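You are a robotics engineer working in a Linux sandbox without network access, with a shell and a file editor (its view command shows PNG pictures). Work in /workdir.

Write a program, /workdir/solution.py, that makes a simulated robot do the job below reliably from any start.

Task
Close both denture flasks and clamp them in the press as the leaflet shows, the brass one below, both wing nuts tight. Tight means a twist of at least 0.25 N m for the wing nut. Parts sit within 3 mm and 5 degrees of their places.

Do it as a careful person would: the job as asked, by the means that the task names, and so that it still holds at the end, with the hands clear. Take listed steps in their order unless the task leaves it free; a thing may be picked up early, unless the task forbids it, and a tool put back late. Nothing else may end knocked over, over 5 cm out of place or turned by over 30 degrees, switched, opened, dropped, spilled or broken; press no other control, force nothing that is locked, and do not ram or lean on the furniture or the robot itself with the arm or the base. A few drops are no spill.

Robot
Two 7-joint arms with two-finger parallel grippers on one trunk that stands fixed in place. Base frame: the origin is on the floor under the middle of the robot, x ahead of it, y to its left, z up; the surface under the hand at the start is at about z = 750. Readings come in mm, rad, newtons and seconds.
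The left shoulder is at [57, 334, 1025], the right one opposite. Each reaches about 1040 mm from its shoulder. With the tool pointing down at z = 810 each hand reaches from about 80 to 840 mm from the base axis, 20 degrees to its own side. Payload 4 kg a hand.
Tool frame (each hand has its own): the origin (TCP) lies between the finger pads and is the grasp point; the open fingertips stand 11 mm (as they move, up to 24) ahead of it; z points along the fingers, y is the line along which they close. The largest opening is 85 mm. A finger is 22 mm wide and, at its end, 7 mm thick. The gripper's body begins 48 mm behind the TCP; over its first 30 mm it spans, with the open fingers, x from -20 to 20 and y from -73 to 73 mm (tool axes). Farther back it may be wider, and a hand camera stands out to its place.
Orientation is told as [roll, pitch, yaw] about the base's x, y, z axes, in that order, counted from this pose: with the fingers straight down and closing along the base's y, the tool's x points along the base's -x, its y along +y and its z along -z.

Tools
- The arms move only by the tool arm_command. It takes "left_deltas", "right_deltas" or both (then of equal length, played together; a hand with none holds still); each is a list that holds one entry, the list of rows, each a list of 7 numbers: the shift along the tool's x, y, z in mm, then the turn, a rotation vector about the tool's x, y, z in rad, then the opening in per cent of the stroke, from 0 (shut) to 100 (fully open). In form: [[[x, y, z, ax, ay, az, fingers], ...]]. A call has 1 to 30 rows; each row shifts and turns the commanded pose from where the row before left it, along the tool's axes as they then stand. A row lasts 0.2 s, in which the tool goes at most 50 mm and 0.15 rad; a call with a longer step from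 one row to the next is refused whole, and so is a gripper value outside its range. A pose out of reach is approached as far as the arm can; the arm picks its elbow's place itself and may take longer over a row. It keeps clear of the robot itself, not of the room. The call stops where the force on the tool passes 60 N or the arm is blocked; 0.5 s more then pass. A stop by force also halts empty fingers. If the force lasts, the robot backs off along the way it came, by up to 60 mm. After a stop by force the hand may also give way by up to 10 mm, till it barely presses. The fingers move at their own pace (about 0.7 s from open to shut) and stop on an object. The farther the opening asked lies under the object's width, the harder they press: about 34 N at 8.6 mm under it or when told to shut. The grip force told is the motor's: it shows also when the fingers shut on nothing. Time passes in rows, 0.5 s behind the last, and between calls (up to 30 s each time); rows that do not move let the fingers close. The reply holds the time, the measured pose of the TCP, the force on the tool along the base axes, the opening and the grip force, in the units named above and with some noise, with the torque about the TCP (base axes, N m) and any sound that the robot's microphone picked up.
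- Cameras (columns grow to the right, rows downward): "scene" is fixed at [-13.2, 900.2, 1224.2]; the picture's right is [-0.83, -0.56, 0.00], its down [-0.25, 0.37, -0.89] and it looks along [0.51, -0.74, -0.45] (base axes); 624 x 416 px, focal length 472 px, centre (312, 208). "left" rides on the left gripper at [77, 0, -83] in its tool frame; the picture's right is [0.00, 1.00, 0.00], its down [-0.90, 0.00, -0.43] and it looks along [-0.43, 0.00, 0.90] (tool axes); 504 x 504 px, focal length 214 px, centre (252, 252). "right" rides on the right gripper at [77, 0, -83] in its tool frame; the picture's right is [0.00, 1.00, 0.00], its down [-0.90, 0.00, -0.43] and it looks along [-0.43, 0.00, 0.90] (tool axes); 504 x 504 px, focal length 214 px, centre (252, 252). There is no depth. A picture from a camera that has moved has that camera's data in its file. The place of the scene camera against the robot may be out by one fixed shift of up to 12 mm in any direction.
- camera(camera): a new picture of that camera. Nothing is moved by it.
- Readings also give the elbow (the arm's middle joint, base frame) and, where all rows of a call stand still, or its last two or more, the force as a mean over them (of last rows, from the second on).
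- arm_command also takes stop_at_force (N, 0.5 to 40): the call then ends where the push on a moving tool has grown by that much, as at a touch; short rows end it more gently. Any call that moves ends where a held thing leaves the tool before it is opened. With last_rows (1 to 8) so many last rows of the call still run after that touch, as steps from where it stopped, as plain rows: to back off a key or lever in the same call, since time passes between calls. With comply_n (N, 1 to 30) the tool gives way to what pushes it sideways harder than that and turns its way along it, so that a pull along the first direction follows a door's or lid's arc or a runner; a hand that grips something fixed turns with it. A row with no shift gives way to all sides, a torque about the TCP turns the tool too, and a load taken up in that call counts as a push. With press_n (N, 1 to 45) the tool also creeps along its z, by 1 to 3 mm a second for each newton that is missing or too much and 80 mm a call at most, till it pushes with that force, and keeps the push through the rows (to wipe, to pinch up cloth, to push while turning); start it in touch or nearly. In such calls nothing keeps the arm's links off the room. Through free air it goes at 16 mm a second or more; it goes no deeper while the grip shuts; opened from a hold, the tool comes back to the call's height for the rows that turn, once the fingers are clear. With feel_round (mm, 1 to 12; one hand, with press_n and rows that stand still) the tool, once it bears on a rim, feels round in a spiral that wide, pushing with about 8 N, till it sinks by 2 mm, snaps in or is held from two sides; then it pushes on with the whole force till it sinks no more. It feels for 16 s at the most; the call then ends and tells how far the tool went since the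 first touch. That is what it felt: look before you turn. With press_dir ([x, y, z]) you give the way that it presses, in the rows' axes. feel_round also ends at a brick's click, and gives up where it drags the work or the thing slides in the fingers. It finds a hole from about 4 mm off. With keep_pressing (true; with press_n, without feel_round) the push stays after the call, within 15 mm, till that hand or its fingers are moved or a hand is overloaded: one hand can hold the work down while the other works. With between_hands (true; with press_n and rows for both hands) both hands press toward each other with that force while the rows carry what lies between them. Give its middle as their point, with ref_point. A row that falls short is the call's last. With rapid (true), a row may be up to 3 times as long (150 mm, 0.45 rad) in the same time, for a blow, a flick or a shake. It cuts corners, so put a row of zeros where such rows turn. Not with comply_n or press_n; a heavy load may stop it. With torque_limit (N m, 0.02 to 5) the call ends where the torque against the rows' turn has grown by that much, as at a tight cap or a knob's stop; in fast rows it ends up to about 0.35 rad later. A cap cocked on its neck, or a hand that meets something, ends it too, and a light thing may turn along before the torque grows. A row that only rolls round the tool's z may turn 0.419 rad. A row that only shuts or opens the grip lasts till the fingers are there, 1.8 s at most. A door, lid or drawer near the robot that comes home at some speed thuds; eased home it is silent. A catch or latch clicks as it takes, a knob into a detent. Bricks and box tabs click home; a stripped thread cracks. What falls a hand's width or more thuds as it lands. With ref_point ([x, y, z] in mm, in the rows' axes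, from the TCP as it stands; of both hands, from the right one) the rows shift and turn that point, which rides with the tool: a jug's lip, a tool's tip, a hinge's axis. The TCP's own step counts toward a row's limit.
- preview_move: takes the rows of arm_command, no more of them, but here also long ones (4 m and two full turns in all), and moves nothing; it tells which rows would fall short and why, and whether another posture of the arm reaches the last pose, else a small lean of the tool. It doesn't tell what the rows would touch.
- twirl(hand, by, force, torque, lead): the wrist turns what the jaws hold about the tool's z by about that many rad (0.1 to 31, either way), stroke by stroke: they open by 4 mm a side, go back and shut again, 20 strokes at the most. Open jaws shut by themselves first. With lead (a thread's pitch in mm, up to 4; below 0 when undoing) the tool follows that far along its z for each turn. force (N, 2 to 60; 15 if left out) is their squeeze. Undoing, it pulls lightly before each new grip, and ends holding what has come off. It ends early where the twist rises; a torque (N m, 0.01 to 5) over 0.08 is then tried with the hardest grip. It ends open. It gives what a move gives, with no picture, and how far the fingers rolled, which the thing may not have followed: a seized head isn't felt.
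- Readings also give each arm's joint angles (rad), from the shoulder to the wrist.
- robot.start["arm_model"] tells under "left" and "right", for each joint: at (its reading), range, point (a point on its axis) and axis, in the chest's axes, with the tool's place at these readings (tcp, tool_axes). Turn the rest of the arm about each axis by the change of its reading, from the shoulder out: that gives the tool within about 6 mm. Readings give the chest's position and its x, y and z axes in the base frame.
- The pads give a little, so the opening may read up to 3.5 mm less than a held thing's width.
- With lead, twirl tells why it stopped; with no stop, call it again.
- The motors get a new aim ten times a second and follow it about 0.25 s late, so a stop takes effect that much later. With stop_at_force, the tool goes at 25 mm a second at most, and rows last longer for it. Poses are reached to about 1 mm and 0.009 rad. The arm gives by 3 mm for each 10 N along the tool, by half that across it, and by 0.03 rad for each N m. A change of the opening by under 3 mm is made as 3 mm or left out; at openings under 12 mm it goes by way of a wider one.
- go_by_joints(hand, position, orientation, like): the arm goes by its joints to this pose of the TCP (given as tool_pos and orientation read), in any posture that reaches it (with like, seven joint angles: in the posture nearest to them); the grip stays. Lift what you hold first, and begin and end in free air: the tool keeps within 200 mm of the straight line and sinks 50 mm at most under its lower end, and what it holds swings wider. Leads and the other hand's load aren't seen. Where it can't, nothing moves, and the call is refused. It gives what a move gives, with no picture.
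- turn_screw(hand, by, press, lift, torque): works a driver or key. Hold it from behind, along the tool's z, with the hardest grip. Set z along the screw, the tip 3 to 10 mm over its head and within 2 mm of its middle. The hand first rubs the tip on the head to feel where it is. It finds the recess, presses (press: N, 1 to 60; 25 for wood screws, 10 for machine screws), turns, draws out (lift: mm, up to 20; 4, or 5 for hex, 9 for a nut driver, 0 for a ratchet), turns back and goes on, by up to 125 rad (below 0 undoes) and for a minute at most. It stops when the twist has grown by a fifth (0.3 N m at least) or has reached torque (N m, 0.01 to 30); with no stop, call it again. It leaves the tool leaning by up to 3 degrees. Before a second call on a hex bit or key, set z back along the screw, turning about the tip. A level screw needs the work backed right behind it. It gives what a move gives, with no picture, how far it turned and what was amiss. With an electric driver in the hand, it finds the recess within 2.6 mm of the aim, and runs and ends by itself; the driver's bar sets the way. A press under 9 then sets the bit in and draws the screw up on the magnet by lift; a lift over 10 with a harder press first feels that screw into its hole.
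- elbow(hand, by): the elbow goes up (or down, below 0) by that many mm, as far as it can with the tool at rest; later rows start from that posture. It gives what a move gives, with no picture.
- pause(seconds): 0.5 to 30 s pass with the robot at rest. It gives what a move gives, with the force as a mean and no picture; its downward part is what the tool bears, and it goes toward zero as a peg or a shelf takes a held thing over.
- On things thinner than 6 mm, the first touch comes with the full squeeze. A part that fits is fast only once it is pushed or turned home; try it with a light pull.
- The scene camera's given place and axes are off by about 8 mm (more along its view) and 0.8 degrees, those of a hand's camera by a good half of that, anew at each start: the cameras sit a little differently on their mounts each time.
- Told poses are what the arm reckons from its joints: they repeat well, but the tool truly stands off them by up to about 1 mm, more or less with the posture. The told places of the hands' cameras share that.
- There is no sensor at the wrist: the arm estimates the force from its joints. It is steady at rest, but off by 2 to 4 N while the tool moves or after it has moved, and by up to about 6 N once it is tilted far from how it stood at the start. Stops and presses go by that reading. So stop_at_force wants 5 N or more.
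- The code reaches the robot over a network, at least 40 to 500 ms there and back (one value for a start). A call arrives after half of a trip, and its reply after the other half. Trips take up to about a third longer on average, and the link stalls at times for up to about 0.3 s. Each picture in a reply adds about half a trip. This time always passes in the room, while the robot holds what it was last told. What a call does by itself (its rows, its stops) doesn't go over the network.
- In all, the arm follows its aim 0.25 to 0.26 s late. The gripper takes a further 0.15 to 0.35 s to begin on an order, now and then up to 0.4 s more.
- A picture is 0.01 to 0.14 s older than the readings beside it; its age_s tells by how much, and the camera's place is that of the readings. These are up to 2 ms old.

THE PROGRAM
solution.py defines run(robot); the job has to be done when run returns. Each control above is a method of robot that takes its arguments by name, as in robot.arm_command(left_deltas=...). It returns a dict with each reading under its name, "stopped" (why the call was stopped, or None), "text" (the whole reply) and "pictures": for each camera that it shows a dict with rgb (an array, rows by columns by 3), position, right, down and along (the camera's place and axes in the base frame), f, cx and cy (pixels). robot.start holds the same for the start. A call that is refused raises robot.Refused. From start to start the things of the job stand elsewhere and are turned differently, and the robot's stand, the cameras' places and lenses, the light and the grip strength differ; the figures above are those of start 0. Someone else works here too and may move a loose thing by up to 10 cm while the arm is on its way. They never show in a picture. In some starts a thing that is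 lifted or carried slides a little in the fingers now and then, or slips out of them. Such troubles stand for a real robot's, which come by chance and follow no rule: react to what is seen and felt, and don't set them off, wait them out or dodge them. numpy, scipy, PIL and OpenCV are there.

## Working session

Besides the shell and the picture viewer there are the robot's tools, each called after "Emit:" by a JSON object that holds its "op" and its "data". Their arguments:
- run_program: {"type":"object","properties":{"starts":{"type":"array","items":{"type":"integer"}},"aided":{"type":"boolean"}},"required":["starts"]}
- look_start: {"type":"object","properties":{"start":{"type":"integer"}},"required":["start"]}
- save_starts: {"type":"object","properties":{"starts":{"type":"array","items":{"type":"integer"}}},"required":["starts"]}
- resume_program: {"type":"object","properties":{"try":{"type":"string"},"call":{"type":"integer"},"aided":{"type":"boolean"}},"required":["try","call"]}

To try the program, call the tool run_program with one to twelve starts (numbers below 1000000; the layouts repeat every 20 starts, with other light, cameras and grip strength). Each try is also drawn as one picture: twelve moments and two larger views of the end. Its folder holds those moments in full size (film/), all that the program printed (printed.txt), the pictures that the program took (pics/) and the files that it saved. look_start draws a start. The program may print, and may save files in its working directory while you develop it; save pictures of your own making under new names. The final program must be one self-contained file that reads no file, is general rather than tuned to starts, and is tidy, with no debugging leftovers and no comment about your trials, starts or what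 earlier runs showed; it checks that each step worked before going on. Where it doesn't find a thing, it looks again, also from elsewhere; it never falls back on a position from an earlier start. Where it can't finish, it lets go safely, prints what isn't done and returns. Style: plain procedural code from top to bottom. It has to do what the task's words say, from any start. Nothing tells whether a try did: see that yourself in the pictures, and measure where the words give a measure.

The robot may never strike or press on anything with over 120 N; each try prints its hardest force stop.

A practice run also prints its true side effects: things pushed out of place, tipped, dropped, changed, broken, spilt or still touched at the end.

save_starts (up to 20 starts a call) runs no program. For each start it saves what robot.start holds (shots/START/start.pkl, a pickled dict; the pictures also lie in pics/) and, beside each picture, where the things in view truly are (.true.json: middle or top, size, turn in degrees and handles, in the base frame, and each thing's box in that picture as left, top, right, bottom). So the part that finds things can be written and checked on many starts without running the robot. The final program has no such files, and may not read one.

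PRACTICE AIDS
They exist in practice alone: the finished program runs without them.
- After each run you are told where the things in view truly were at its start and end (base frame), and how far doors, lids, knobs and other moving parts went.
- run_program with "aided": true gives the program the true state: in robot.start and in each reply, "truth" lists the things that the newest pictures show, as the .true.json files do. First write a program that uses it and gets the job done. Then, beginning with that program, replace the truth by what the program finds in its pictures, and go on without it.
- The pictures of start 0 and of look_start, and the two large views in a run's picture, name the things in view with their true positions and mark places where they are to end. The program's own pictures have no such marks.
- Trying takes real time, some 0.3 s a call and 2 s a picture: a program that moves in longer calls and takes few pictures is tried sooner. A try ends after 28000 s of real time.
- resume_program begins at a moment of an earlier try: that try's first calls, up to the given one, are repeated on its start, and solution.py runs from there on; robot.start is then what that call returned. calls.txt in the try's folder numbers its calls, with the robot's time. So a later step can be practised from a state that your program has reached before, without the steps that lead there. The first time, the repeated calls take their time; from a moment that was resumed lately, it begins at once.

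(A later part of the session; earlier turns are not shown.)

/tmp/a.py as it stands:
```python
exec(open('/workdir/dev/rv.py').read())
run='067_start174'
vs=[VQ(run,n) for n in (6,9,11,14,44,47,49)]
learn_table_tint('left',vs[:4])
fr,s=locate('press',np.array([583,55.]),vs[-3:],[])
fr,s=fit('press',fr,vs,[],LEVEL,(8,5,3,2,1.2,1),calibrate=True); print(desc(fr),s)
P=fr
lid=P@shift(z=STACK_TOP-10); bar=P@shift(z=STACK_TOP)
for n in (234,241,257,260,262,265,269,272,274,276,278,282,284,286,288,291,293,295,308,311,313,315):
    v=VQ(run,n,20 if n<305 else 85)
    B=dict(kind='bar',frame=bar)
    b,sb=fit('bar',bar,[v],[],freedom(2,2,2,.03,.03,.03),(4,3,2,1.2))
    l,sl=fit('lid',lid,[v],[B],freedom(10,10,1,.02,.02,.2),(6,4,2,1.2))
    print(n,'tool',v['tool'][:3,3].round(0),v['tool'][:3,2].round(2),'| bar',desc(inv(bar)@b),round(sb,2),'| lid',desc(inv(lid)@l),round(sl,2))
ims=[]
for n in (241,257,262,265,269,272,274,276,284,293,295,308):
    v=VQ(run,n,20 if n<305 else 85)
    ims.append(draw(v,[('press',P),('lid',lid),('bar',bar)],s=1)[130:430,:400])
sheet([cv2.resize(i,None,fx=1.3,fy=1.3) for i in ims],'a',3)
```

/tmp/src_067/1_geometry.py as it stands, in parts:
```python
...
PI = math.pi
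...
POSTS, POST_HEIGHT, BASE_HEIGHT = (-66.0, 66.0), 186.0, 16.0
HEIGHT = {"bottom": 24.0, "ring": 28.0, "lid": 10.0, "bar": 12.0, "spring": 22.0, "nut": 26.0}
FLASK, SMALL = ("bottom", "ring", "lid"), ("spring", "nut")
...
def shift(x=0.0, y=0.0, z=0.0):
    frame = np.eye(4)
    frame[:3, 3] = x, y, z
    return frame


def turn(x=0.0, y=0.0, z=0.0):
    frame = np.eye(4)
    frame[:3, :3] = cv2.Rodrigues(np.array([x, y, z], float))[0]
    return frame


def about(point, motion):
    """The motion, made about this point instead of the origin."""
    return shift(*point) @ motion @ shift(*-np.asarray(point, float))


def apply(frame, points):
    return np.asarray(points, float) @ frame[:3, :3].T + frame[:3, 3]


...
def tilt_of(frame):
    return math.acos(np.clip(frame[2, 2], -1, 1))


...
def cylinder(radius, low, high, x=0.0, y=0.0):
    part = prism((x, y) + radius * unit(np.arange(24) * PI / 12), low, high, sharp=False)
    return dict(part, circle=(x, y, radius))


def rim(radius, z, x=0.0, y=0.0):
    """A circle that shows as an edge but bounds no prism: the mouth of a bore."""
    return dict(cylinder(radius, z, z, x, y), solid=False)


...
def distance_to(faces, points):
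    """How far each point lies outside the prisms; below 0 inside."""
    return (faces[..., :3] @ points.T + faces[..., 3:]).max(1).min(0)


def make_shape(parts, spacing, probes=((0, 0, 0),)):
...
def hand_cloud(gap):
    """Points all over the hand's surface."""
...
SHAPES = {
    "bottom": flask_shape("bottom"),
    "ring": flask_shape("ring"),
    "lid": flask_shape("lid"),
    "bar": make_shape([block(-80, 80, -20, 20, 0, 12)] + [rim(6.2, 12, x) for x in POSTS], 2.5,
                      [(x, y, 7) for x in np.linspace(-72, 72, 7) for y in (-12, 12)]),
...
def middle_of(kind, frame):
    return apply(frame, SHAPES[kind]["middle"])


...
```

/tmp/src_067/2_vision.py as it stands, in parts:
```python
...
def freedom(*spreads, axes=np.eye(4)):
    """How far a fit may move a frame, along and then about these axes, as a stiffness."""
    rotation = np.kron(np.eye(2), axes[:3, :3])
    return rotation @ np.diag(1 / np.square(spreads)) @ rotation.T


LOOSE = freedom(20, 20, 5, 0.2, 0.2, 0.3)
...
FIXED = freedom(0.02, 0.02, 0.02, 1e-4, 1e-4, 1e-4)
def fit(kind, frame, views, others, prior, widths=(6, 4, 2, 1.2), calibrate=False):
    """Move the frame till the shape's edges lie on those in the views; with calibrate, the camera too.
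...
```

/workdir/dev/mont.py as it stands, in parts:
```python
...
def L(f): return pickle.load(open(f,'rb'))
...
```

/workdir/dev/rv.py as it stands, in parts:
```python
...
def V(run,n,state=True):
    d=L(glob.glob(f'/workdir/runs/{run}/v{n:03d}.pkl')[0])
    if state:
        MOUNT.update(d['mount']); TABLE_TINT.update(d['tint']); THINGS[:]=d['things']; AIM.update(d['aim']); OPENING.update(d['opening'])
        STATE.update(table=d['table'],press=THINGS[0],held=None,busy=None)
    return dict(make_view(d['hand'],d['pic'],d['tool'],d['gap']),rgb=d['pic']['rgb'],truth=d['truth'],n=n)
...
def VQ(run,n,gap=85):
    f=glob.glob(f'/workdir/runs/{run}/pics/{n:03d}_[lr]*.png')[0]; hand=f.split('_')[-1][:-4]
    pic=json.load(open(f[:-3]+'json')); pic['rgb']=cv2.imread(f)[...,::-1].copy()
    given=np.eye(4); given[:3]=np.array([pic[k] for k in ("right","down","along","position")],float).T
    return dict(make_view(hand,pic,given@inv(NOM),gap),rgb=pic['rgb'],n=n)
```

View /workdir/view/a.png

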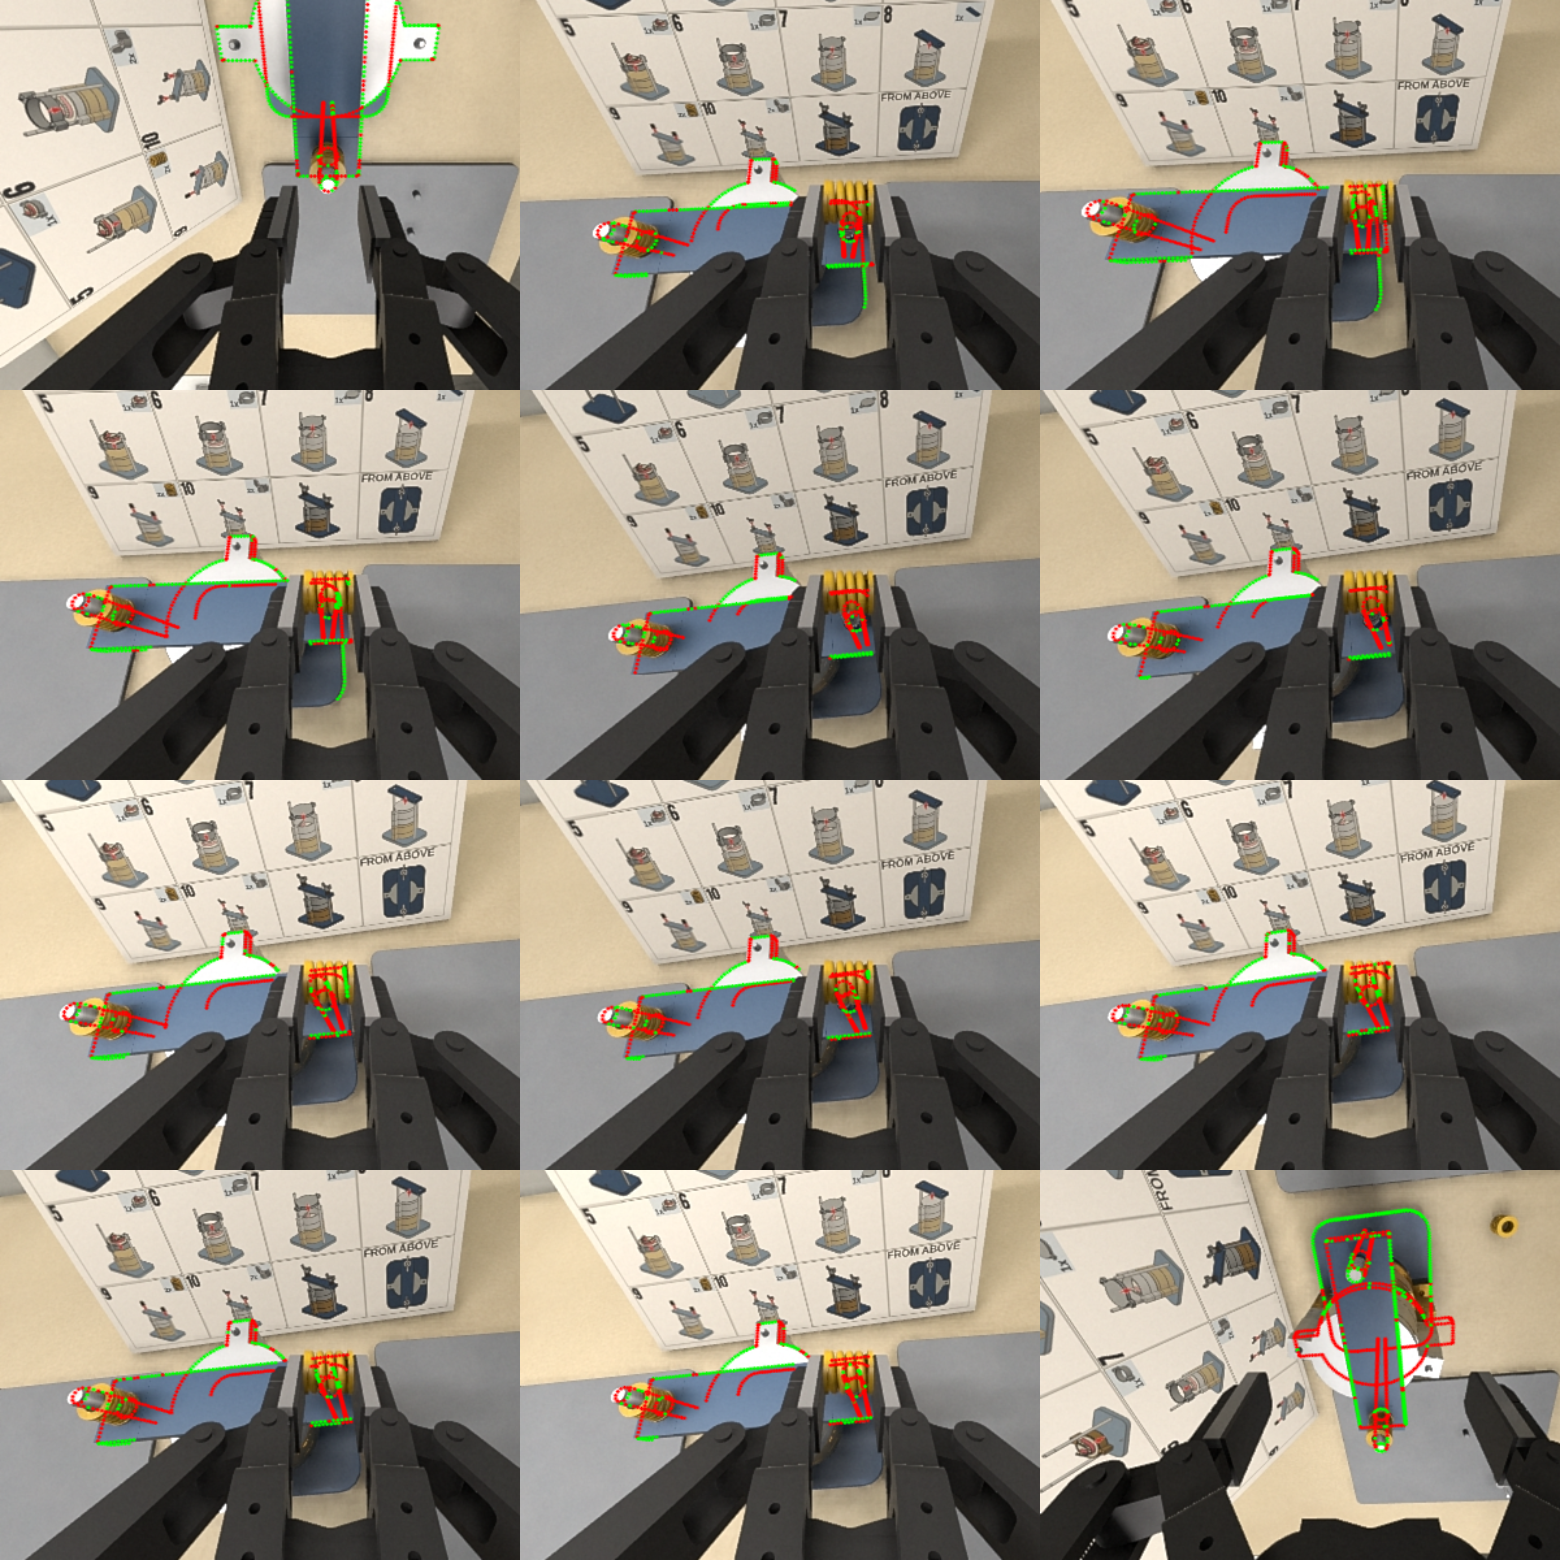

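```bash
cd /workdir && cat >> /tmp/a.py <<'E'
v=VQ(run,301,20); T=v['tool']; print('301',T.round(2))
things=[dict(kind='press',frame=P),dict(kind='bar',frame=bar)]
z=BASE_HEIGHT
for k in FLASK*2: things.append(dict(kind=k,frame=P@shift(z=z))); z+=HEIGHT[k]
for dz in (0,-10,-20,-28,-31):
    c=apply(shift(z=dz)@T,hand_cloud(20))
    print(dz,[(t['kind'],distance_to(SHAPES[t['kind']]['faces']@inv(t['frame']),c).min().round(1)) for t in things])
d=distance_to(SHAPES['ring']['faces']@inv(things[6]['frame']),c); print(hand_cloud(20)[d.argmin()])
E
sed -i 's/^for n in (234.*/for n in ():/' /tmp/a.py; python3 /tmp/a.py; cat src/3_motion.py
```

```text
[583.   53.2 750. ] yaw -89.9 tilt 0.0 0.7818470544176623
301 [[ -0.56  -0.66  -0.5  440.51]
 [ -0.35   0.74  -0.58  28.31]
 [  0.75  -0.14  -0.65 797.88]
 [  0.     0.     0.     1.  ]]
0 [('press', np.float64(-0.6)), ('bar', np.float64(-4.6)), ('bottom', np.float64(21.6)), ('ring', np.float64(10.1)), ('lid', np.float64(6.6)), ('bottom', np.float64(-3.2)), ('ring', np.float64(-1.4)), ('lid', np.float64(3.1))]
-10 [('press', np.float64(-0.6)), ('bar', np.float64(-5.2)), ('bottom', np.float64(17.4)), ('ring', np.float64(6.6)), ('lid', np.float64(3.3)), ('bottom', np.float64(-3.2)), ('ring', np.float64(-0.3)), ('lid', np.float64(3.1))]
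-20 [('press', np.float64(-0.6)), ('bar', np.float64(-5.2)), ('bottom', np.float64(13.7)), ('ring', np.float64(3.3)), ('lid', np.float64(-0.8)), ('bottom', np.float64(-1.4)), ('ring', np.float64(2.5)), ('lid', np.float64(5.2))]
-28 [('press', np.float64(-0.6)), ('bar', np.float64(-5.1)), ('bottom', np.float64(10.1)), ('ring', np.float64(-0.8)), ('lid', np.float64(-2.2)), ('bottom', np.float64(-1.4)), ('ring', np.float64(2.5)), ('lid', np.float64(2.7))]
-31 [('press', np.float64(-0.6)), ('bar', np.float64(-5.7)), ('bottom', np.float64(8.0)), ('ring', np.float64(-0.8)), ('lid', np.float64(-0.3)), ('bottom', np.float64(-0.3)), ('ring', np.float64(2.5)), ('lid', np.float64(1.2))]
[ -18.08  -41.21 -140.  ]


# ---------------------------------------------------------------- moving
# A pose is x, y, z, the tool's yaw (which counts whole turns, as the wrist does) and its lean about x and y.

class Trouble(Exception):
    """A step did not go as planned."""


class NotFound(Exception):
    """Something that the job needs is nowhere to be seen."""


class OutOfReach(Trouble):
    """The arm's joints could not follow a move."""


DOWN = np.diag([-1.0, 1.0, -1.0, 1.0])
SHOULDER = {"left": np.array([58.0, 334.0, 1025.0]), "right": np.array([58.0, -334.0, 1025.0])}
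MIDDLE_YAW = {"left": 2.7, "right": -3.55}
REST = {"left": np.array([430, 400, 1030, 2.8, 0, 0.0]), "right": np.array([420, -310, 1030, -3.4, 0, 0.0])}
REST_JOINTS = {"left": [-0.89, 0.49, -1.26, 1.64, 0.47, 1.37, 0], "right": [0.97, 0.5, 1.2, 1.6, -0.45, 1.37, 0]}
WRIST = (0, 0, -309.5)
SHORTEST, LONGEST = 258, 726    # from the shoulder to the wrist
OPEN = 85

STATE = {}      # the robot, its last reply, the table's extent, the press and the held thing
AIM = {}        # each hand's commanded pose
OPENING = {}    # each hand's commanded opening
THINGS = []     # everything on the table whose place is known


def frame_of(pose):
    return shift(*pose[:3]) @ turn(*pose[4:]) @ turn(z=pose[3]) @ DOWN


def middle_yaw(hand, frame):
    """The yaw at which the wrist's last joint stands near the middle of its range."""
    x, y, _ = apply(frame, WRIST) - SHOULDER[hand]
    return MIDDLE_YAW[hand] + math.atan2(y, x)


def pose_of(hand, frame, near=None):
    near = middle_yaw(hand, frame) if near is None else near
    upright = frame @ DOWN
    lean = tilt_of(upright) * unit(math.atan2(upright[1, 2], upright[0, 2]) + PI / 2)
    yaw = yaw_of(turn(*-lean) @ upright)
    return np.array([*frame[:3, 3], near + wrap(yaw - near), *lean])


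def twist_of(hand, pose):
    return pose[3] - middle_yaw(hand, frame_of(pose))


def raised(pose, height):
    return pose + (0, 0, height, 0, 0, 0)


def strain(hand, pose):
    """How awkward this pose is for the arm: 0 if easy, infinite if out of its reach."""
    length, twist = norm(apply(frame_of(pose), WRIST) - SHOULDER[hand]), abs(twist_of(hand, pose))
    crossing = pose[1] < REST["right"][1] + 170 if hand == "left" else pose[1] > REST["left"][1] - 170
    elbow_at_wall = hand == "right" and pose[4] > 0.65
    if not SHORTEST < length < LONGEST or twist > 2.7 or crossing or elbow_at_wall:
        return math.inf
    return max(0, length - 680, 310 - length) / 25 + max(0, twist - 1.8) * 1.5


def tool(hand):
    frame = shift(*STATE["reply"][hand + "_tool_pos"])
    frame[:3, :3] = Rotation.from_euler("xyz", STATE["reply"][hand + "_orientation"]).as_matrix()
    return frame @ DOWN


def finger_gap(hand):
    return STATE["reply"][hand + "_finger_gap"]


def call(control, **arguments):
    robot = STATE["robot"]
    try:
        reply = getattr(robot, control)(**arguments)
    except robot.Refused as refusal:
        raise Trouble(f"{control} was refused: {refusal}")
    if "left_tool_pos" in reply:
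        STATE["reply"] = reply
    return reply


def look(hand):
    picture = call("camera", camera=hand)["pictures"][hand]
    return make_view(hand, picture, tool(hand), min(round(finger_gap(hand)), OPEN))


def rows_to(hand, poses):
    frames = [frame_of(pose) for pose in [AIM[hand], *poses]]
    steps = [inv(before) @ after for before, after in zip(frames, frames[1:])]
    return {hand + "_deltas": [[[*step[:3, 3].tolist(), *rotation_vector(step).tolist(), 100 * OPENING[hand] / OPEN]
                                for step in steps]]}


def lose(hand):
    """Note that the held thing has fallen: it is to be sought under the hand, or on its seat if that is nearer."""
    thing, STATE["held"] = STATE["held"], None
    if thing:
        last = middle_of(thing["kind"], tool(hand) @ thing["held"])
        under, seat = shift(*last[:2], TABLE), seat_of(thing)
        thing["frame"], thing["guesses"] = (seat, [under]) if norm(seat[:2, 3] - last[:2]) < 25 else (under, [])
    raise Trouble("it has slipped out of the fingers")


def command(hand, poses, **options):
    """One call, a row to each pose. Tells whether it ended at the touch or twist that the options ask for."""
    reply = call("arm_command", **rows_to(hand, poses), **options)
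    stop = reply["stopped"] or next((key for key in reply if "out of reach" in key), None)
    line = np.concatenate([np.linspace(a, b, 20) for a, b in zip([AIM[hand], *poses], poses)])
    errors = line - pose_of(hand, tool(hand), line[:, 3].mean())
    errors[:, 3] = wrap(errors[:, 3])
    nearest = np.argmin(norm(errors * (1, 1, 1, 100, 100, 100), axis=1))
    measured = line[nearest] - errors[nearest]
    AIM[hand] = np.array(poses[-1]) if not stop else line[nearest] if "row's line" in stop else measured
    if "press_n" in options:
        AIM[hand] = np.r_[measured[:3], AIM[hand][3:]]
    if stop and "out of reach" in stop:
        raise OutOfReach(stop)
    if stop and "left the tool" in stop:
        lose(hand)
    if stop and not options:
        raise Trouble(stop.split(";")[0])
    return bool(stop)


def move(hand, *poses, speed=45, turning=0.14, **options):
    """Go along the lines through these poses, easing in and out. Speeds are for a row."""
    corners = np.array([AIM[hand], *poses])
    change = np.diff(corners, axis=0)
    rows = np.maximum(norm(change[:, :3], axis=1) / speed, (abs(change[:, 3]) + norm(change[:, 4:], axis=1)) / turning)
    along = np.r_[0, np.cumsum(rows + 1e-6)]
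    stretches = np.linspace(0, along[-1], math.ceil(along[-1] / 26) + 1)
    for begin, end in zip(stretches, stretches[1:]):
        count = math.ceil(end - begin) + (3 if end - begin > 1 else 0)
        pace = np.minimum(np.minimum(np.arange(count), np.arange(count)[::-1]) + 1, 4)
        marks = begin + (end - begin) * np.cumsum(pace) / pace.sum()
        if command(hand, list(np.array([np.interp(marks, along, column) for column in corners.T]).T), **options):
            return True
    return False


def touch(hand, *poses, force=8):
    """Move slowly, and tell whether something stopped the hand on the way."""
    return move(hand, *poses, speed=4.5, stop_at_force=force)


def set_fingers(hand, opening):
    if OPENING[hand] != opening:
        OPENING[hand] = opening
        command(hand, [AIM[hand]])


def go_to_rest_by_joints(hand):
    pose = REST[hand]
    reply = call("go_by_joints", hand=hand, position=pose[:3].tolist(), orientation=[0, 0, float(pose[3])],
                 like=REST_JOINTS[hand])
    AIM[hand] = pose_of(hand, tool(hand)) if reply["stopped"] else pose.copy()
    if reply["stopped"]:
        raise Trouble(reply["stopped"].split(";")[0])


def out_of_posture(hand):
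    """Whether the wrist has flipped over or the elbow has wandered, as they do after many moves."""
    joints = STATE["reply"][hand + "_joint angles"]
    return joints[5] < 0 or joints[1] < 0 or abs(joints[2] - REST_JOINTS[hand][2]) > 0.9


# ---------------------------------------------------------------- keeping clear

def others_than(thing):
    return [other for other in THINGS if other is not thing and other["frame"] is not None]


def height_map(things):
    """The top of these things over each cell of the grid. A wall stands at the table's right edge."""
    heights = np.where(GRID[..., 1] < STATE["table"][0, 1], 2000, TABLE).astype(np.float32)
    for thing in things:
        shape = SHAPES[thing["kind"]]
        near = norm(GRID - apply(thing["frame"], shape["middle"])[:2], axis=2) < shape["radius"] + 4
        faces = shape["faces"] @ inv(thing["frame"])
        upward = np.where(abs(faces[..., 2:3]) < 1e-6, 1e-6, faces[..., 2:3])
        level = -(faces[..., :2] @ GRID[near].T + faces[..., 3:]) / upward
        top, bottom = np.where(upward > 0, level, np.inf).min(1), np.where(upward < 0, level, -np.inf).max(1)
        heights[near] = np.maximum(heights[near], np.where(top >= bottom, top, 0).max(0))
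    return heights


def widened(heights, margin):
    size = 2 * round(margin / CELL) + 1
    return cv2.dilate(heights, cv2.getStructuringElement(cv2.MORPH_ELLIPSE, (size, size)))


def headroom(heights, frame, cloud):
    """How far the cloud, set at this frame, could sink before it touches."""
    points = apply(frame, cloud)
    cells = np.round((points[:, :2] - GRID[0, 0]) / CELL).astype(int).clip(0, np.array(heights.shape) - 1)
    return (points[:, 2] - heights[cells[:, 0], cells[:, 1]]).min()


def wall_room(pose, cloud):
    return apply(frame_of(pose), cloud)[:, 1].min() - STATE["table"][0, 1]


def sweep(hand, start, goal):
    """Poses from start to goal, swung round the shoulder so that the arm neither folds nor stretches more."""
    ends = np.array([start, goal])
    x, y = (ends[:, :2] - SHOULDER[hand][:2]).T
    count = 2 + int(max(norm(goal[:2] - start[:2]) / 14, norm(goal[3:] - start[3:]) / 0.1))
    poses = np.linspace(start, goal, count)
    radius, bearing = np.linspace(*np.hypot(x, y), count), np.linspace(*np.arctan2(y, x), count)
    poses[:, :2] = SHOULDER[hand][:2] + radius[:, None] * unit(bearing)
    return poses


def route(hand, corners, heights, cloud, room):
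    """Poses that take the cloud through the corners, as low as leaves this room; None if out of reach."""
    poses = np.concatenate([sweep(hand, a, b) for a, b in zip(corners, corners[1:])])
    lowest = []
    for pose in poses:
        pose[1] += max(0, 24 - wall_room(pose, cloud))
        frame = frame_of(pose)
        x, y, z = apply(frame, WRIST) - SHOULDER[hand]
        folded = (SHORTEST + 4) ** 2 - x ** 2 - y ** 2
        unfolding = math.sqrt(folded) - z if folded > 0 else -999
        lowest.append(pose[2] + max(room - headroom(heights, frame, cloud), unfolding))
    lowest = np.array([max(lowest[max(index - 1, 0):index + 2]) for index in range(len(poses))])
    lowest[[0, -1]] = np.maximum(lowest[[0, -1]], poses[[0, -1], 2])
    lowest = np.minimum(np.maximum.accumulate(lowest), np.maximum.accumulate(lowest[::-1])[::-1])
    index = np.arange(len(poses))
    poses[:, 2] = (lowest - 16 * abs(index[:, None] - index)).max(1)
    in_reach = [strain(hand, pose) < math.inf for pose in poses]      # it may begin out of reach, but not leave it
    return [*poses, corners[-1]] if in_reach[-1] and in_reach == sorted(in_reach) else None


def best_route(hand, start, goal, heights, cloud, room):
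    """The lowest of the ways to the goal: direct, or round the front of the press."""
    ways, press = [[start, goal]], STATE["press"]["frame"]
    for far, near, order in ((start, goal, 1), (goal, start, -1)):
        if press is not None and norm(near[:2] - press[:2, 3]) < 130:
            aside = np.clip((far - near)[:3] @ press[:3, 0], -130, 130)
            for detour in ([(0, -140)], [(aside, -140), (0, -140)], [(aside, -170), (0, -170)]):
                ways.append([far, *[near + np.r_[press[:3, :2] @ corner, 0, 0, 0] for corner in detour], near][::order])
    routes = [poses for poses in (route(hand, way, heights, cloud, room) for way in ways) if poses]
    return min(routes, key=lambda poses: np.mean(poses, 0)[2] + np.max(poses, 0)[2] + len(poses), default=None)


def go_clear(hand, goal, load):
    """Go to the goal clear of all known things. A load is the held thing's cloud in the tool's frame."""
    cloud = hand_cloud(min(round(finger_gap(hand)), OPEN))
    cloud = cloud if load is None else np.r_[cloud, load]
    heights = np.maximum(height_map(others_than(STATE["held"])), TABLE + 45)    # loose things may have been moved
    for margin, room in ((20, 25), (12, 10), (6, 5))[0 if load is None else 1:]:
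        poses = best_route(hand, AIM[hand], goal, widened(heights, margin), cloud, room)
        if poses:
            move(hand, *poses, speed=45 if load is None else 28, turning=0.14 if load is None else 0.11)
            AIM[hand] += 0.35 * (pose_of(hand, tool(hand), goal[3]) - AIM[hand])
            return
    raise Trouble("there is no clear way")


def rest(hand, load=None):
    """Bring the arm to its rest: in a clear line as far as it can, and the remainder by its joints."""
    with contextlib.suppress(OutOfReach):
        go_clear(hand, REST[hand], load)
    go_to_rest_by_joints(hand)


def travel(hand, goal, load=None):
    """Go to the goal, by way of the rest if the arm's posture calls for it."""
    light = load is None or STATE["held"]["kind"] in SMALL
    if not (light and out_of_posture(hand)):
        with contextlib.suppress(OutOfReach):
            return go_clear(hand, goal, load)
    rest(hand, load)
    go_clear(hand, goal, load)


def make_room_for(hand):
    other = "left" if hand == "right" else "right"
    if norm(AIM[other][:3] - REST[other][:3]) > 20:
        rest(other)
```

```bash
cd /workdir && sed -n 72,100p src/2_vision.py; ls runs | sed 's/_start.*//' | uniq -c | tail -22 | tr '\n' ' '; for r in $(ls runs | tail -90); do n=$(ls runs/$r/v*.pkl 2>/dev/null | wc -l); [ $n -gt 0 ] && echo -n "$r:$n "; done; cat dev/harness.py | head -60; nproc
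```

```text
def visible_edges(view, shape, frame, others):
    """The shape's edge points and directions (in its own frame) that this view shows."""
    eye = camera_of(view)[:3, 3]
    own_eye = apply(inv(frame), eye)
    points, headings = [shape["points"]], [shape["headings"]]
    for x, y, radius, low, high in shape["rounds"]:
        dx, dy = own_eye[:2] - (x, y)
        if math.hypot(dx, dy) > 1.5 * radius:
            for side in (-1, 1):
                spot = (x, y) + radius * unit(math.atan2(dy, dx) + side * math.acos(radius / math.hypot(dx, dy)))
                point, heading = along_line(np.r_[spot, low], np.r_[spot, high], shape["spacing"])
                points.append(point)
                headings.append(heading)
    points, headings = np.concatenate(points), np.concatenate(headings)
    world = apply(frame, points)
    pixels, depth = project(view, world)
    keep = in_picture(view, pixels) & (depth[:, 0] > 25)
    points, headings, world = points[keep], headings[keep], world[keep]
    keep = ~hidden(shape["faces"], points, own_eye, -0.6) & ~hidden(view["fingers"], world, eye, 0.8)
    middle = apply(frame, shape["middle"])
    for other in others:
        solid = SHAPES[other["kind"]]
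        centre = apply(other["frame"], solid["middle"])
        nearest = np.clip((centre - middle) @ (eye - middle) / norm(eye - middle) ** 2, 0, 1)
        if norm(middle + nearest * (eye - middle) - centre) < solid["radius"] + shape["radius"]:
            keep &= ~hidden(solid["faces"] @ inv(other["frame"]), world, eye, -0.4)
    return points[keep], headings[keep]


      1 046       1 047       1 048      10 049      12 050      12 051       8 052       1 053       1 054       1 055      12 056       6 057      12 058       2 059       8 060      12 061       1 062       1 063       1 064       1 065       1 066      12 067 051_start102:96 051_start103:101 051_start104:94 051_start105:101 051_start106:82 051_start107:96 051_start108:101 051_start109:119 051_start113:102 051_start114:144 052_start110:168 052_start111:171 052_start112:105 052_start115:65 052_start116:165 052_start117:195 052_start118:158 052_start119:159 053_start115:17 054_start112:34 055_start116:17 057_start132:98 057_start133:96 057_start134:101 057_start135:101 057_start136:109 057_start137:101 059_start139:132 059_start144:103 060_start150:94 060_start151:160 060_start152:198 060_start153:159 060_start154:192 060_start155:189 060_start156:199 060_start157:249 062_start160:15 063_start160:12 064_start150:105 065_start153:22 066_start157:40 

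# ================================================================ development harness
import pickle as _pk, time as _tm, traceback as _tb
np.set_printoptions(precision=1, suppress=True, linewidth=200)
_H = dict(truth=[], log=open("log.txt", "w"), n=0, views=[])
def _log(*a):
    print(f"[{STATE['reply']['time_s']:.0f}]", *a, file=_H["log"], flush=True)
def _err(kind, F, name=""):
    ts = [t for t in _H["truth"] if t["name"].split()[-1] == kind and (kind not in FLASK or t["name"][:5] == name[:5])]
    if not ts or F is None: return "-"
    c = apply(F, [0, 0, ts[0]["size"][2] / 2]); t = min(ts, key=lambda t: norm(c - t["centre"]))
    per = 360 if kind == "bottom" else 180
    y = "" if kind == "spring" else f" y{(math.degrees(yaw_of(F)) - t['yaw'] + per / 2) % per - per / 2:.0f}"
    return f"err{(c - t['centre']).round(1)}{y} t{math.degrees(tilt_of(F)):.0f}/{t['tilt']}"
def _terr(thing): return _err(thing["kind"], thing["frame"], thing.get("name", ""))
_call = call
def call(control, **a):
    r = _call(control, **a)
    if control == "arm_command":
        h = "left" if "left_deltas" in a else "right"; _H["pull"], _H["last"] = _H.get("last"), (r[h + "_tool_pos"][2], r[h + "_wrist_force"][2]); _H["pull"] = (_H["pull"] or ())[:2] + _H["last"]
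    if control == "camera": _H["cam"] = _H.get("cam", 0) + 1
    if r.get("truth") and control == "camera":
        _H["truth"] = r["truth"]
        for t in r["truth"]:
            old = [u for u in _H.get("all", []) if u["name"] == t["name"]]
            busy = [q for q in THINGS if q.get("tried") and not q["done"] and q["kind"] == t["name"].split()[-1]]
            if old and not busy and t["centre"][2] < 850 and len(old) >= (2 if t["name"].split()[-1] in SMALL else 1) and min(norm(np.array(t["centre"]) - u["centre"]) for u in old) > 6:
                _log("MOVED", t["name"], [u["centre"] for u in old], "->", t["centre"], t.get("yaw"), t.get("tilt"))
        _H["all"] = r["truth"] + [t for t in _H.get("all", []) if all(norm(np.array(t["centre"]) - u["centre"]) > 2 for u in r["truth"])]
    if r.get("stopped") and control != "camera": _log("   stop", {k: v for k, v in a.items() if "deltas" not in k}, r["stopped"][:110])
    for k in r:
        if "sound" in k or "heard" in k or "feel" in k: _log("   ", k, r[k])
    if control in ("arm_command", "go_by_joints"):
        h = a.get("hand") or ("left" if "left_deltas" in a else "right")
        print(r["time_s"], control[:2], h, *r[h + "_joint angles"], *r[h + "_elbow"], *r[h + "_tool_pos"], *r[h + "_wrist_force"], file=_H.setdefault("j", open("joints.txt", "w") if "j" not in _H else None), flush=True)
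    if "right_elbow" in r and STATE["table"][0, 1] + 95 > r["right_elbow"][1]: _log("   ELBOW", r["right_elbow"])
    return r
_mv = make_view
def make_view(hand, picture, tool, gap):
    v = _mv(hand, picture, tool, gap); _H["n"] += 1; v["n"] = _H["n"]
    _pk.dump(dict(hand=hand, pic={**picture, "rgb": np.asarray(picture["rgb"], np.uint8)}, tool=tool, gap=gap, truth=_H["truth"], mount=dict(MOUNT), tint=dict(TABLE_TINT), table=STATE["table"],
                  things=[{k: w for k, w in t.items()} for t in THINGS], aim=dict(AIM), opening=dict(OPENING), time=STATE["reply"]["time_s"]), open(f"v{_H['n']:03d}.pkl", "wb"))
    return v
_fit = fit
def fit(*a, **k):
    r = _fit(*a, **k); _H["score"] = r[1]; _H.setdefault("scores", []).append(r[1]); return r
_match = match
def match(*a, **k):
    r = _match(*a, **k); _H["mscore"] = r[1]; return r
def _wrap(name, after):
    f = globals()[name]
    def g(*a, **k):
        t0 = _tm.process_time(); _H["scores"] = []
        r = f(*a, **k); s = after(r, *a, **k)
        if s: _log(name, s, f"cpu{_tm.process_time() - t0:.0f}" if _tm.process_time() - t0 > 4 else "")
        return r
    globals()[name] = g
_wrap("find_press", lambda r: f"{_err('press', STATE['press']['frame'])} s{np.array(_H['scores'][-8:]).round(2).tolist()} table {STATE['table'].ravel()}")
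def _stock(r, v):
2
```

```bash
cd /workdir && cat > /tmp/b.py <<'E'
exec(open('/workdir/dev/rv.py').read())
SHAPES["coils"]=make_shape([dict(cylinder(10.2, z, z + 11), edges=False) for z in (0, 11)] + [rim(10.2, z) for z in (5, 9, 13, 17)], 1.5)
def cs(F,v,others=()): return fit("coils",F,[v],others,FIXED,(2,))[1]
import os
runs=[r for r in sorted(os.listdir('/workdir/runs')) if r[:3] in sys.argv[1:]]
for run in runs:
    held,ly=[],[]
    for f in sorted(glob.glob(f'/workdir/runs/{run}/v*.pkl')):
        d=L(f); n=int(f[-7:-4])
        sp=[t for t in d['things'] if t['kind']=='spring' and t['frame'] is not None and not t['done']]
        cur=[t for t in d['things'] if 'done' in t and not t['done']]
        if not cur or cur[0]['kind']!='spring' or cur[0]['frame'] is None: continue
        t=cur[0]
        if 15<d['gap']<23 and 'held' in t and d['opening'][d['hand']]==0:
            v=V(run,n); F,s=fit('spring',v['tool']@t['held'],[v],[],freedom(1,.5,.5,.005,.01,.03,axes=v['tool']),(2,1.5,1.2))
            c=middle_of('spring',F); ax=np.cross(F[:3,2],v['tool'][:3,1]); G=about(c,turn(*ax/norm(ax)*PI/2))@F
            held.append(f'{n}:{s:.2f}/{cs(F,v):.2f}/{cs(G,v):.2f}')
        elif tilt_of(t['frame'])>.7 and norm(middle_of('spring',t['frame'])-d['tool'][:3,3])<130:
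            v=V(run,n); F,s=fit('spring',t['frame'],[v],[],LOOSE,(3,2,1.2)); G,g=fit('spring',about(middle_of('spring',F),turn(z=PI/2))@F,[v],[],LOOSE,(3,2,1.2))
            ly.append(f'{n}:{s:.2f},{g:.2f}/{cs(F,v):.2f},{cs(G,v):.2f}')
    print(run,'H',*held,'\n    L',*ly,flush=True)
E
(python3 /tmp/b.py 057 060 > /tmp/b1.txt & python3 /tmp/b.py 052 > /tmp/b2.txt; wait); cat /tmp/b1.txt /tmp/b2.txt
```

```text
057_start132 H 70:0.64/0.50/0.16 71:0.64/0.36/0.19 72:0.41/0.30/0.33 77:0.78/0.29/0.20 78:0.64/0.40/0.19 79:0.37/0.38/0.25 
    L
057_start133 H 66:0.73/0.32/0.19 67:0.61/0.30/0.19 68:0.41/0.27/0.27 73:0.71/0.32/0.23 74:0.63/0.44/0.19 75:0.37/0.41/0.27 
    L
057_start134 H 66:0.70/0.33/0.21 67:0.65/0.38/0.14 68:0.36/0.31/0.23 78:0.60/0.39/0.13 79:0.70/0.56/0.09 80:0.57/0.53/0.13 
    L 70:0.57,0.52/0.34,0.03 71:0.53,0.51/0.34,0.08 72:0.09,0.13/0.03,0.03 73:0.06,0.10/0.06,0.03 74:0.10,0.22/0.05,0.16 75:0.60,0.48/0.46,0.02 76:0.53,0.44/0.34,0.15 77:0.79,0.56/0.54,0.12
057_start135 H 70:0.70/0.33/0.19 71:0.65/0.32/0.16 72:0.40/0.26/0.20 77:0.54/0.60/0.08 78:0.72/0.75/0.10 79:0.74/0.76/0.09 80:0.66/0.77/0.08 
    L 74:0.42,0.52/0.31,0.11 75:0.50,0.52/0.28,0.07 76:0.57,0.37/0.51,0.12
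057_start136 H 71:0.71/0.37/0.17 72:0.63/0.42/0.13 73:0.48/0.35/0.24 78:0.73/0.44/0.16 79:0.68/0.40/0.15 80:0.44/0.35/0.25 
    L
057_start137 H 68:0.71/0.35/0.16 69:0.70/0.34/0.17 70:0.45/0.24/0.29 75:0.76/0.39/0.16 76:0.72/0.35/0.17 77:0.45/0.32/0.31 
    L
060_start150 H 
    L
060_start151 H 130:0.79/0.46/0.14 131:0.76/0.45/0.15 132:0.53/0.37/0.29 137:0.69/0.50/0.18 138:0.65/0.44/0.21 139:0.48/0.45/0.26 
    L
060_start152 H 168:0.64/0.45/0.18 169:0.66/0.37/0.21 170:0.42/0.33/0.30 175:0.77/0.32/0.15 176:0.75/0.43/0.14 177:0.53/0.44/0.29 
    L
060_start153 H 
    L
060_start154 H 105:0.70/0.31/0.18 127:0.64/0.29/0.22 128:0.65/0.28/0.20 129:0.48/0.30/0.27 134:0.33/0.33/0.35 135:0.26/0.26/0.40 136:0.32/0.34/0.38 137:0.25/0.31/0.42 138:0.28/0.34/0.42 139:0.24/0.28/0.41 140:0.29/0.34/0.40 141:0.25/0.29/0.34 142:0.24/0.34/0.40 143:0.18/0.27/0.40 144:0.34/0.41/0.30 145:0.37/0.46/0.33 146:0.34/0.41/0.29 147:0.31/0.41/0.29 148:0.35/0.42/0.30 149:0.29/0.33/0.28 150:0.31/0.32/0.30 171:0.71/0.38/0.12 172:0.64/0.35/0.14 173:0.32/0.32/0.29 
    L 131:0.50,0.46/0.32,0.14 132:0.50,0.49/0.33,0.03 133:0.29,0.35/0.22,0.20
060_start155 H 124:0.69/0.39/0.21 131:0.73/0.48/0.19 132:0.69/0.51/0.18 133:0.38/0.47/0.21 138:0.66/0.49/0.15 158:0.62/0.37/0.17 159:0.60/0.30/0.21 160:0.36/0.32/0.28 
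    L 135:0.49,0.45/0.36,0.12 136:0.53,0.50/0.34,0.03 137:0.74,0.55/0.51,0.12
060_start156 H 104:0.70/0.39/0.14 105:0.66/0.43/0.13 106:0.48/0.38/0.28 111:0.73/0.37/0.20 117:0.63/0.43/0.15 128:0.56/0.24/0.22 129:0.63/0.28/0.20 130:0.60/0.20/0.23 131:0.35/0.19/0.36 
    L
060_start157 H 147:0.69/0.31/0.18 148:0.66/0.37/0.17 149:0.44/0.30/0.21 154:0.77/0.31/0.15 160:0.58/0.26/0.23 172:0.68/0.36/0.15 173:0.66/0.40/0.15 174:0.41/0.32/0.24 
    L
052_start110 H 119:0.76/0.45/0.16 126:0.60/0.24/0.18 127:0.62/0.29/0.17 128:0.39/0.31/0.22 133:0.72/0.47/0.13 140:0.58/0.63/0.09 141:0.74/0.81/0.09 142:0.66/0.80/0.07 
    L 137:0.52,0.29/0.43,0.19 138:0.45,0.48/0.42,0.14 139:0.69,0.40/0.64,0.08
052_start111 H 123:0.70/0.27/0.21 130:0.61/0.39/0.18 131:0.65/0.34/0.18 132:0.51/0.27/0.28 137:0.59/0.38/0.16 144:0.55/0.46/0.14 145:0.80/0.61/0.06 146:0.54/0.54/0.07 
    L 141:0.43,0.31/0.37,0.12 142:0.51,0.44/0.30,0.06 143:0.52,0.49/0.33,0.10
052_start112 H 
    L
052_start115 H 
    L
052_start116 H 117:0.66/0.37/0.21 124:0.79/0.40/0.19 125:0.73/0.43/0.16 126:0.52/0.39/0.27 131:0.78/0.38/0.19 
    L
052_start117 H 120:0.53/0.30/0.17 121:0.58/0.31/0.17 122:0.36/0.35/0.19 129:0.67/0.21/0.15 136:0.39/0.33/0.14 137:0.50/0.37/0.05 138:0.30/0.47/0.06 
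    L 133:0.51,0.53/0.32,0.07 134:0.44,0.37/0.34,0.03 135:0.64,0.53/0.40,0.04
052_start118 H 83:0.75/0.39/0.15 90:0.53/0.25/0.16 91:0.50/0.35/0.14 92:0.37/0.35/0.19 97:0.68/0.44/0.17 104:0.57/0.34/0.09 105:0.72/0.54/0.06 106:0.48/0.50/0.08 107:0.60/0.47/0.05 
    L 101:0.49,0.38/0.35,0.05 102:0.53,0.28/0.56,0.09 103:0.50,0.43/0.39,0.10
052_start119 H 94:0.68/0.48/0.15 95:0.66/0.37/0.22 96:0.40/0.34/0.34 101:0.60/0.39/0.21 102:0.62/0.54/0.15 103:0.55/0.52/0.25 
    L
```

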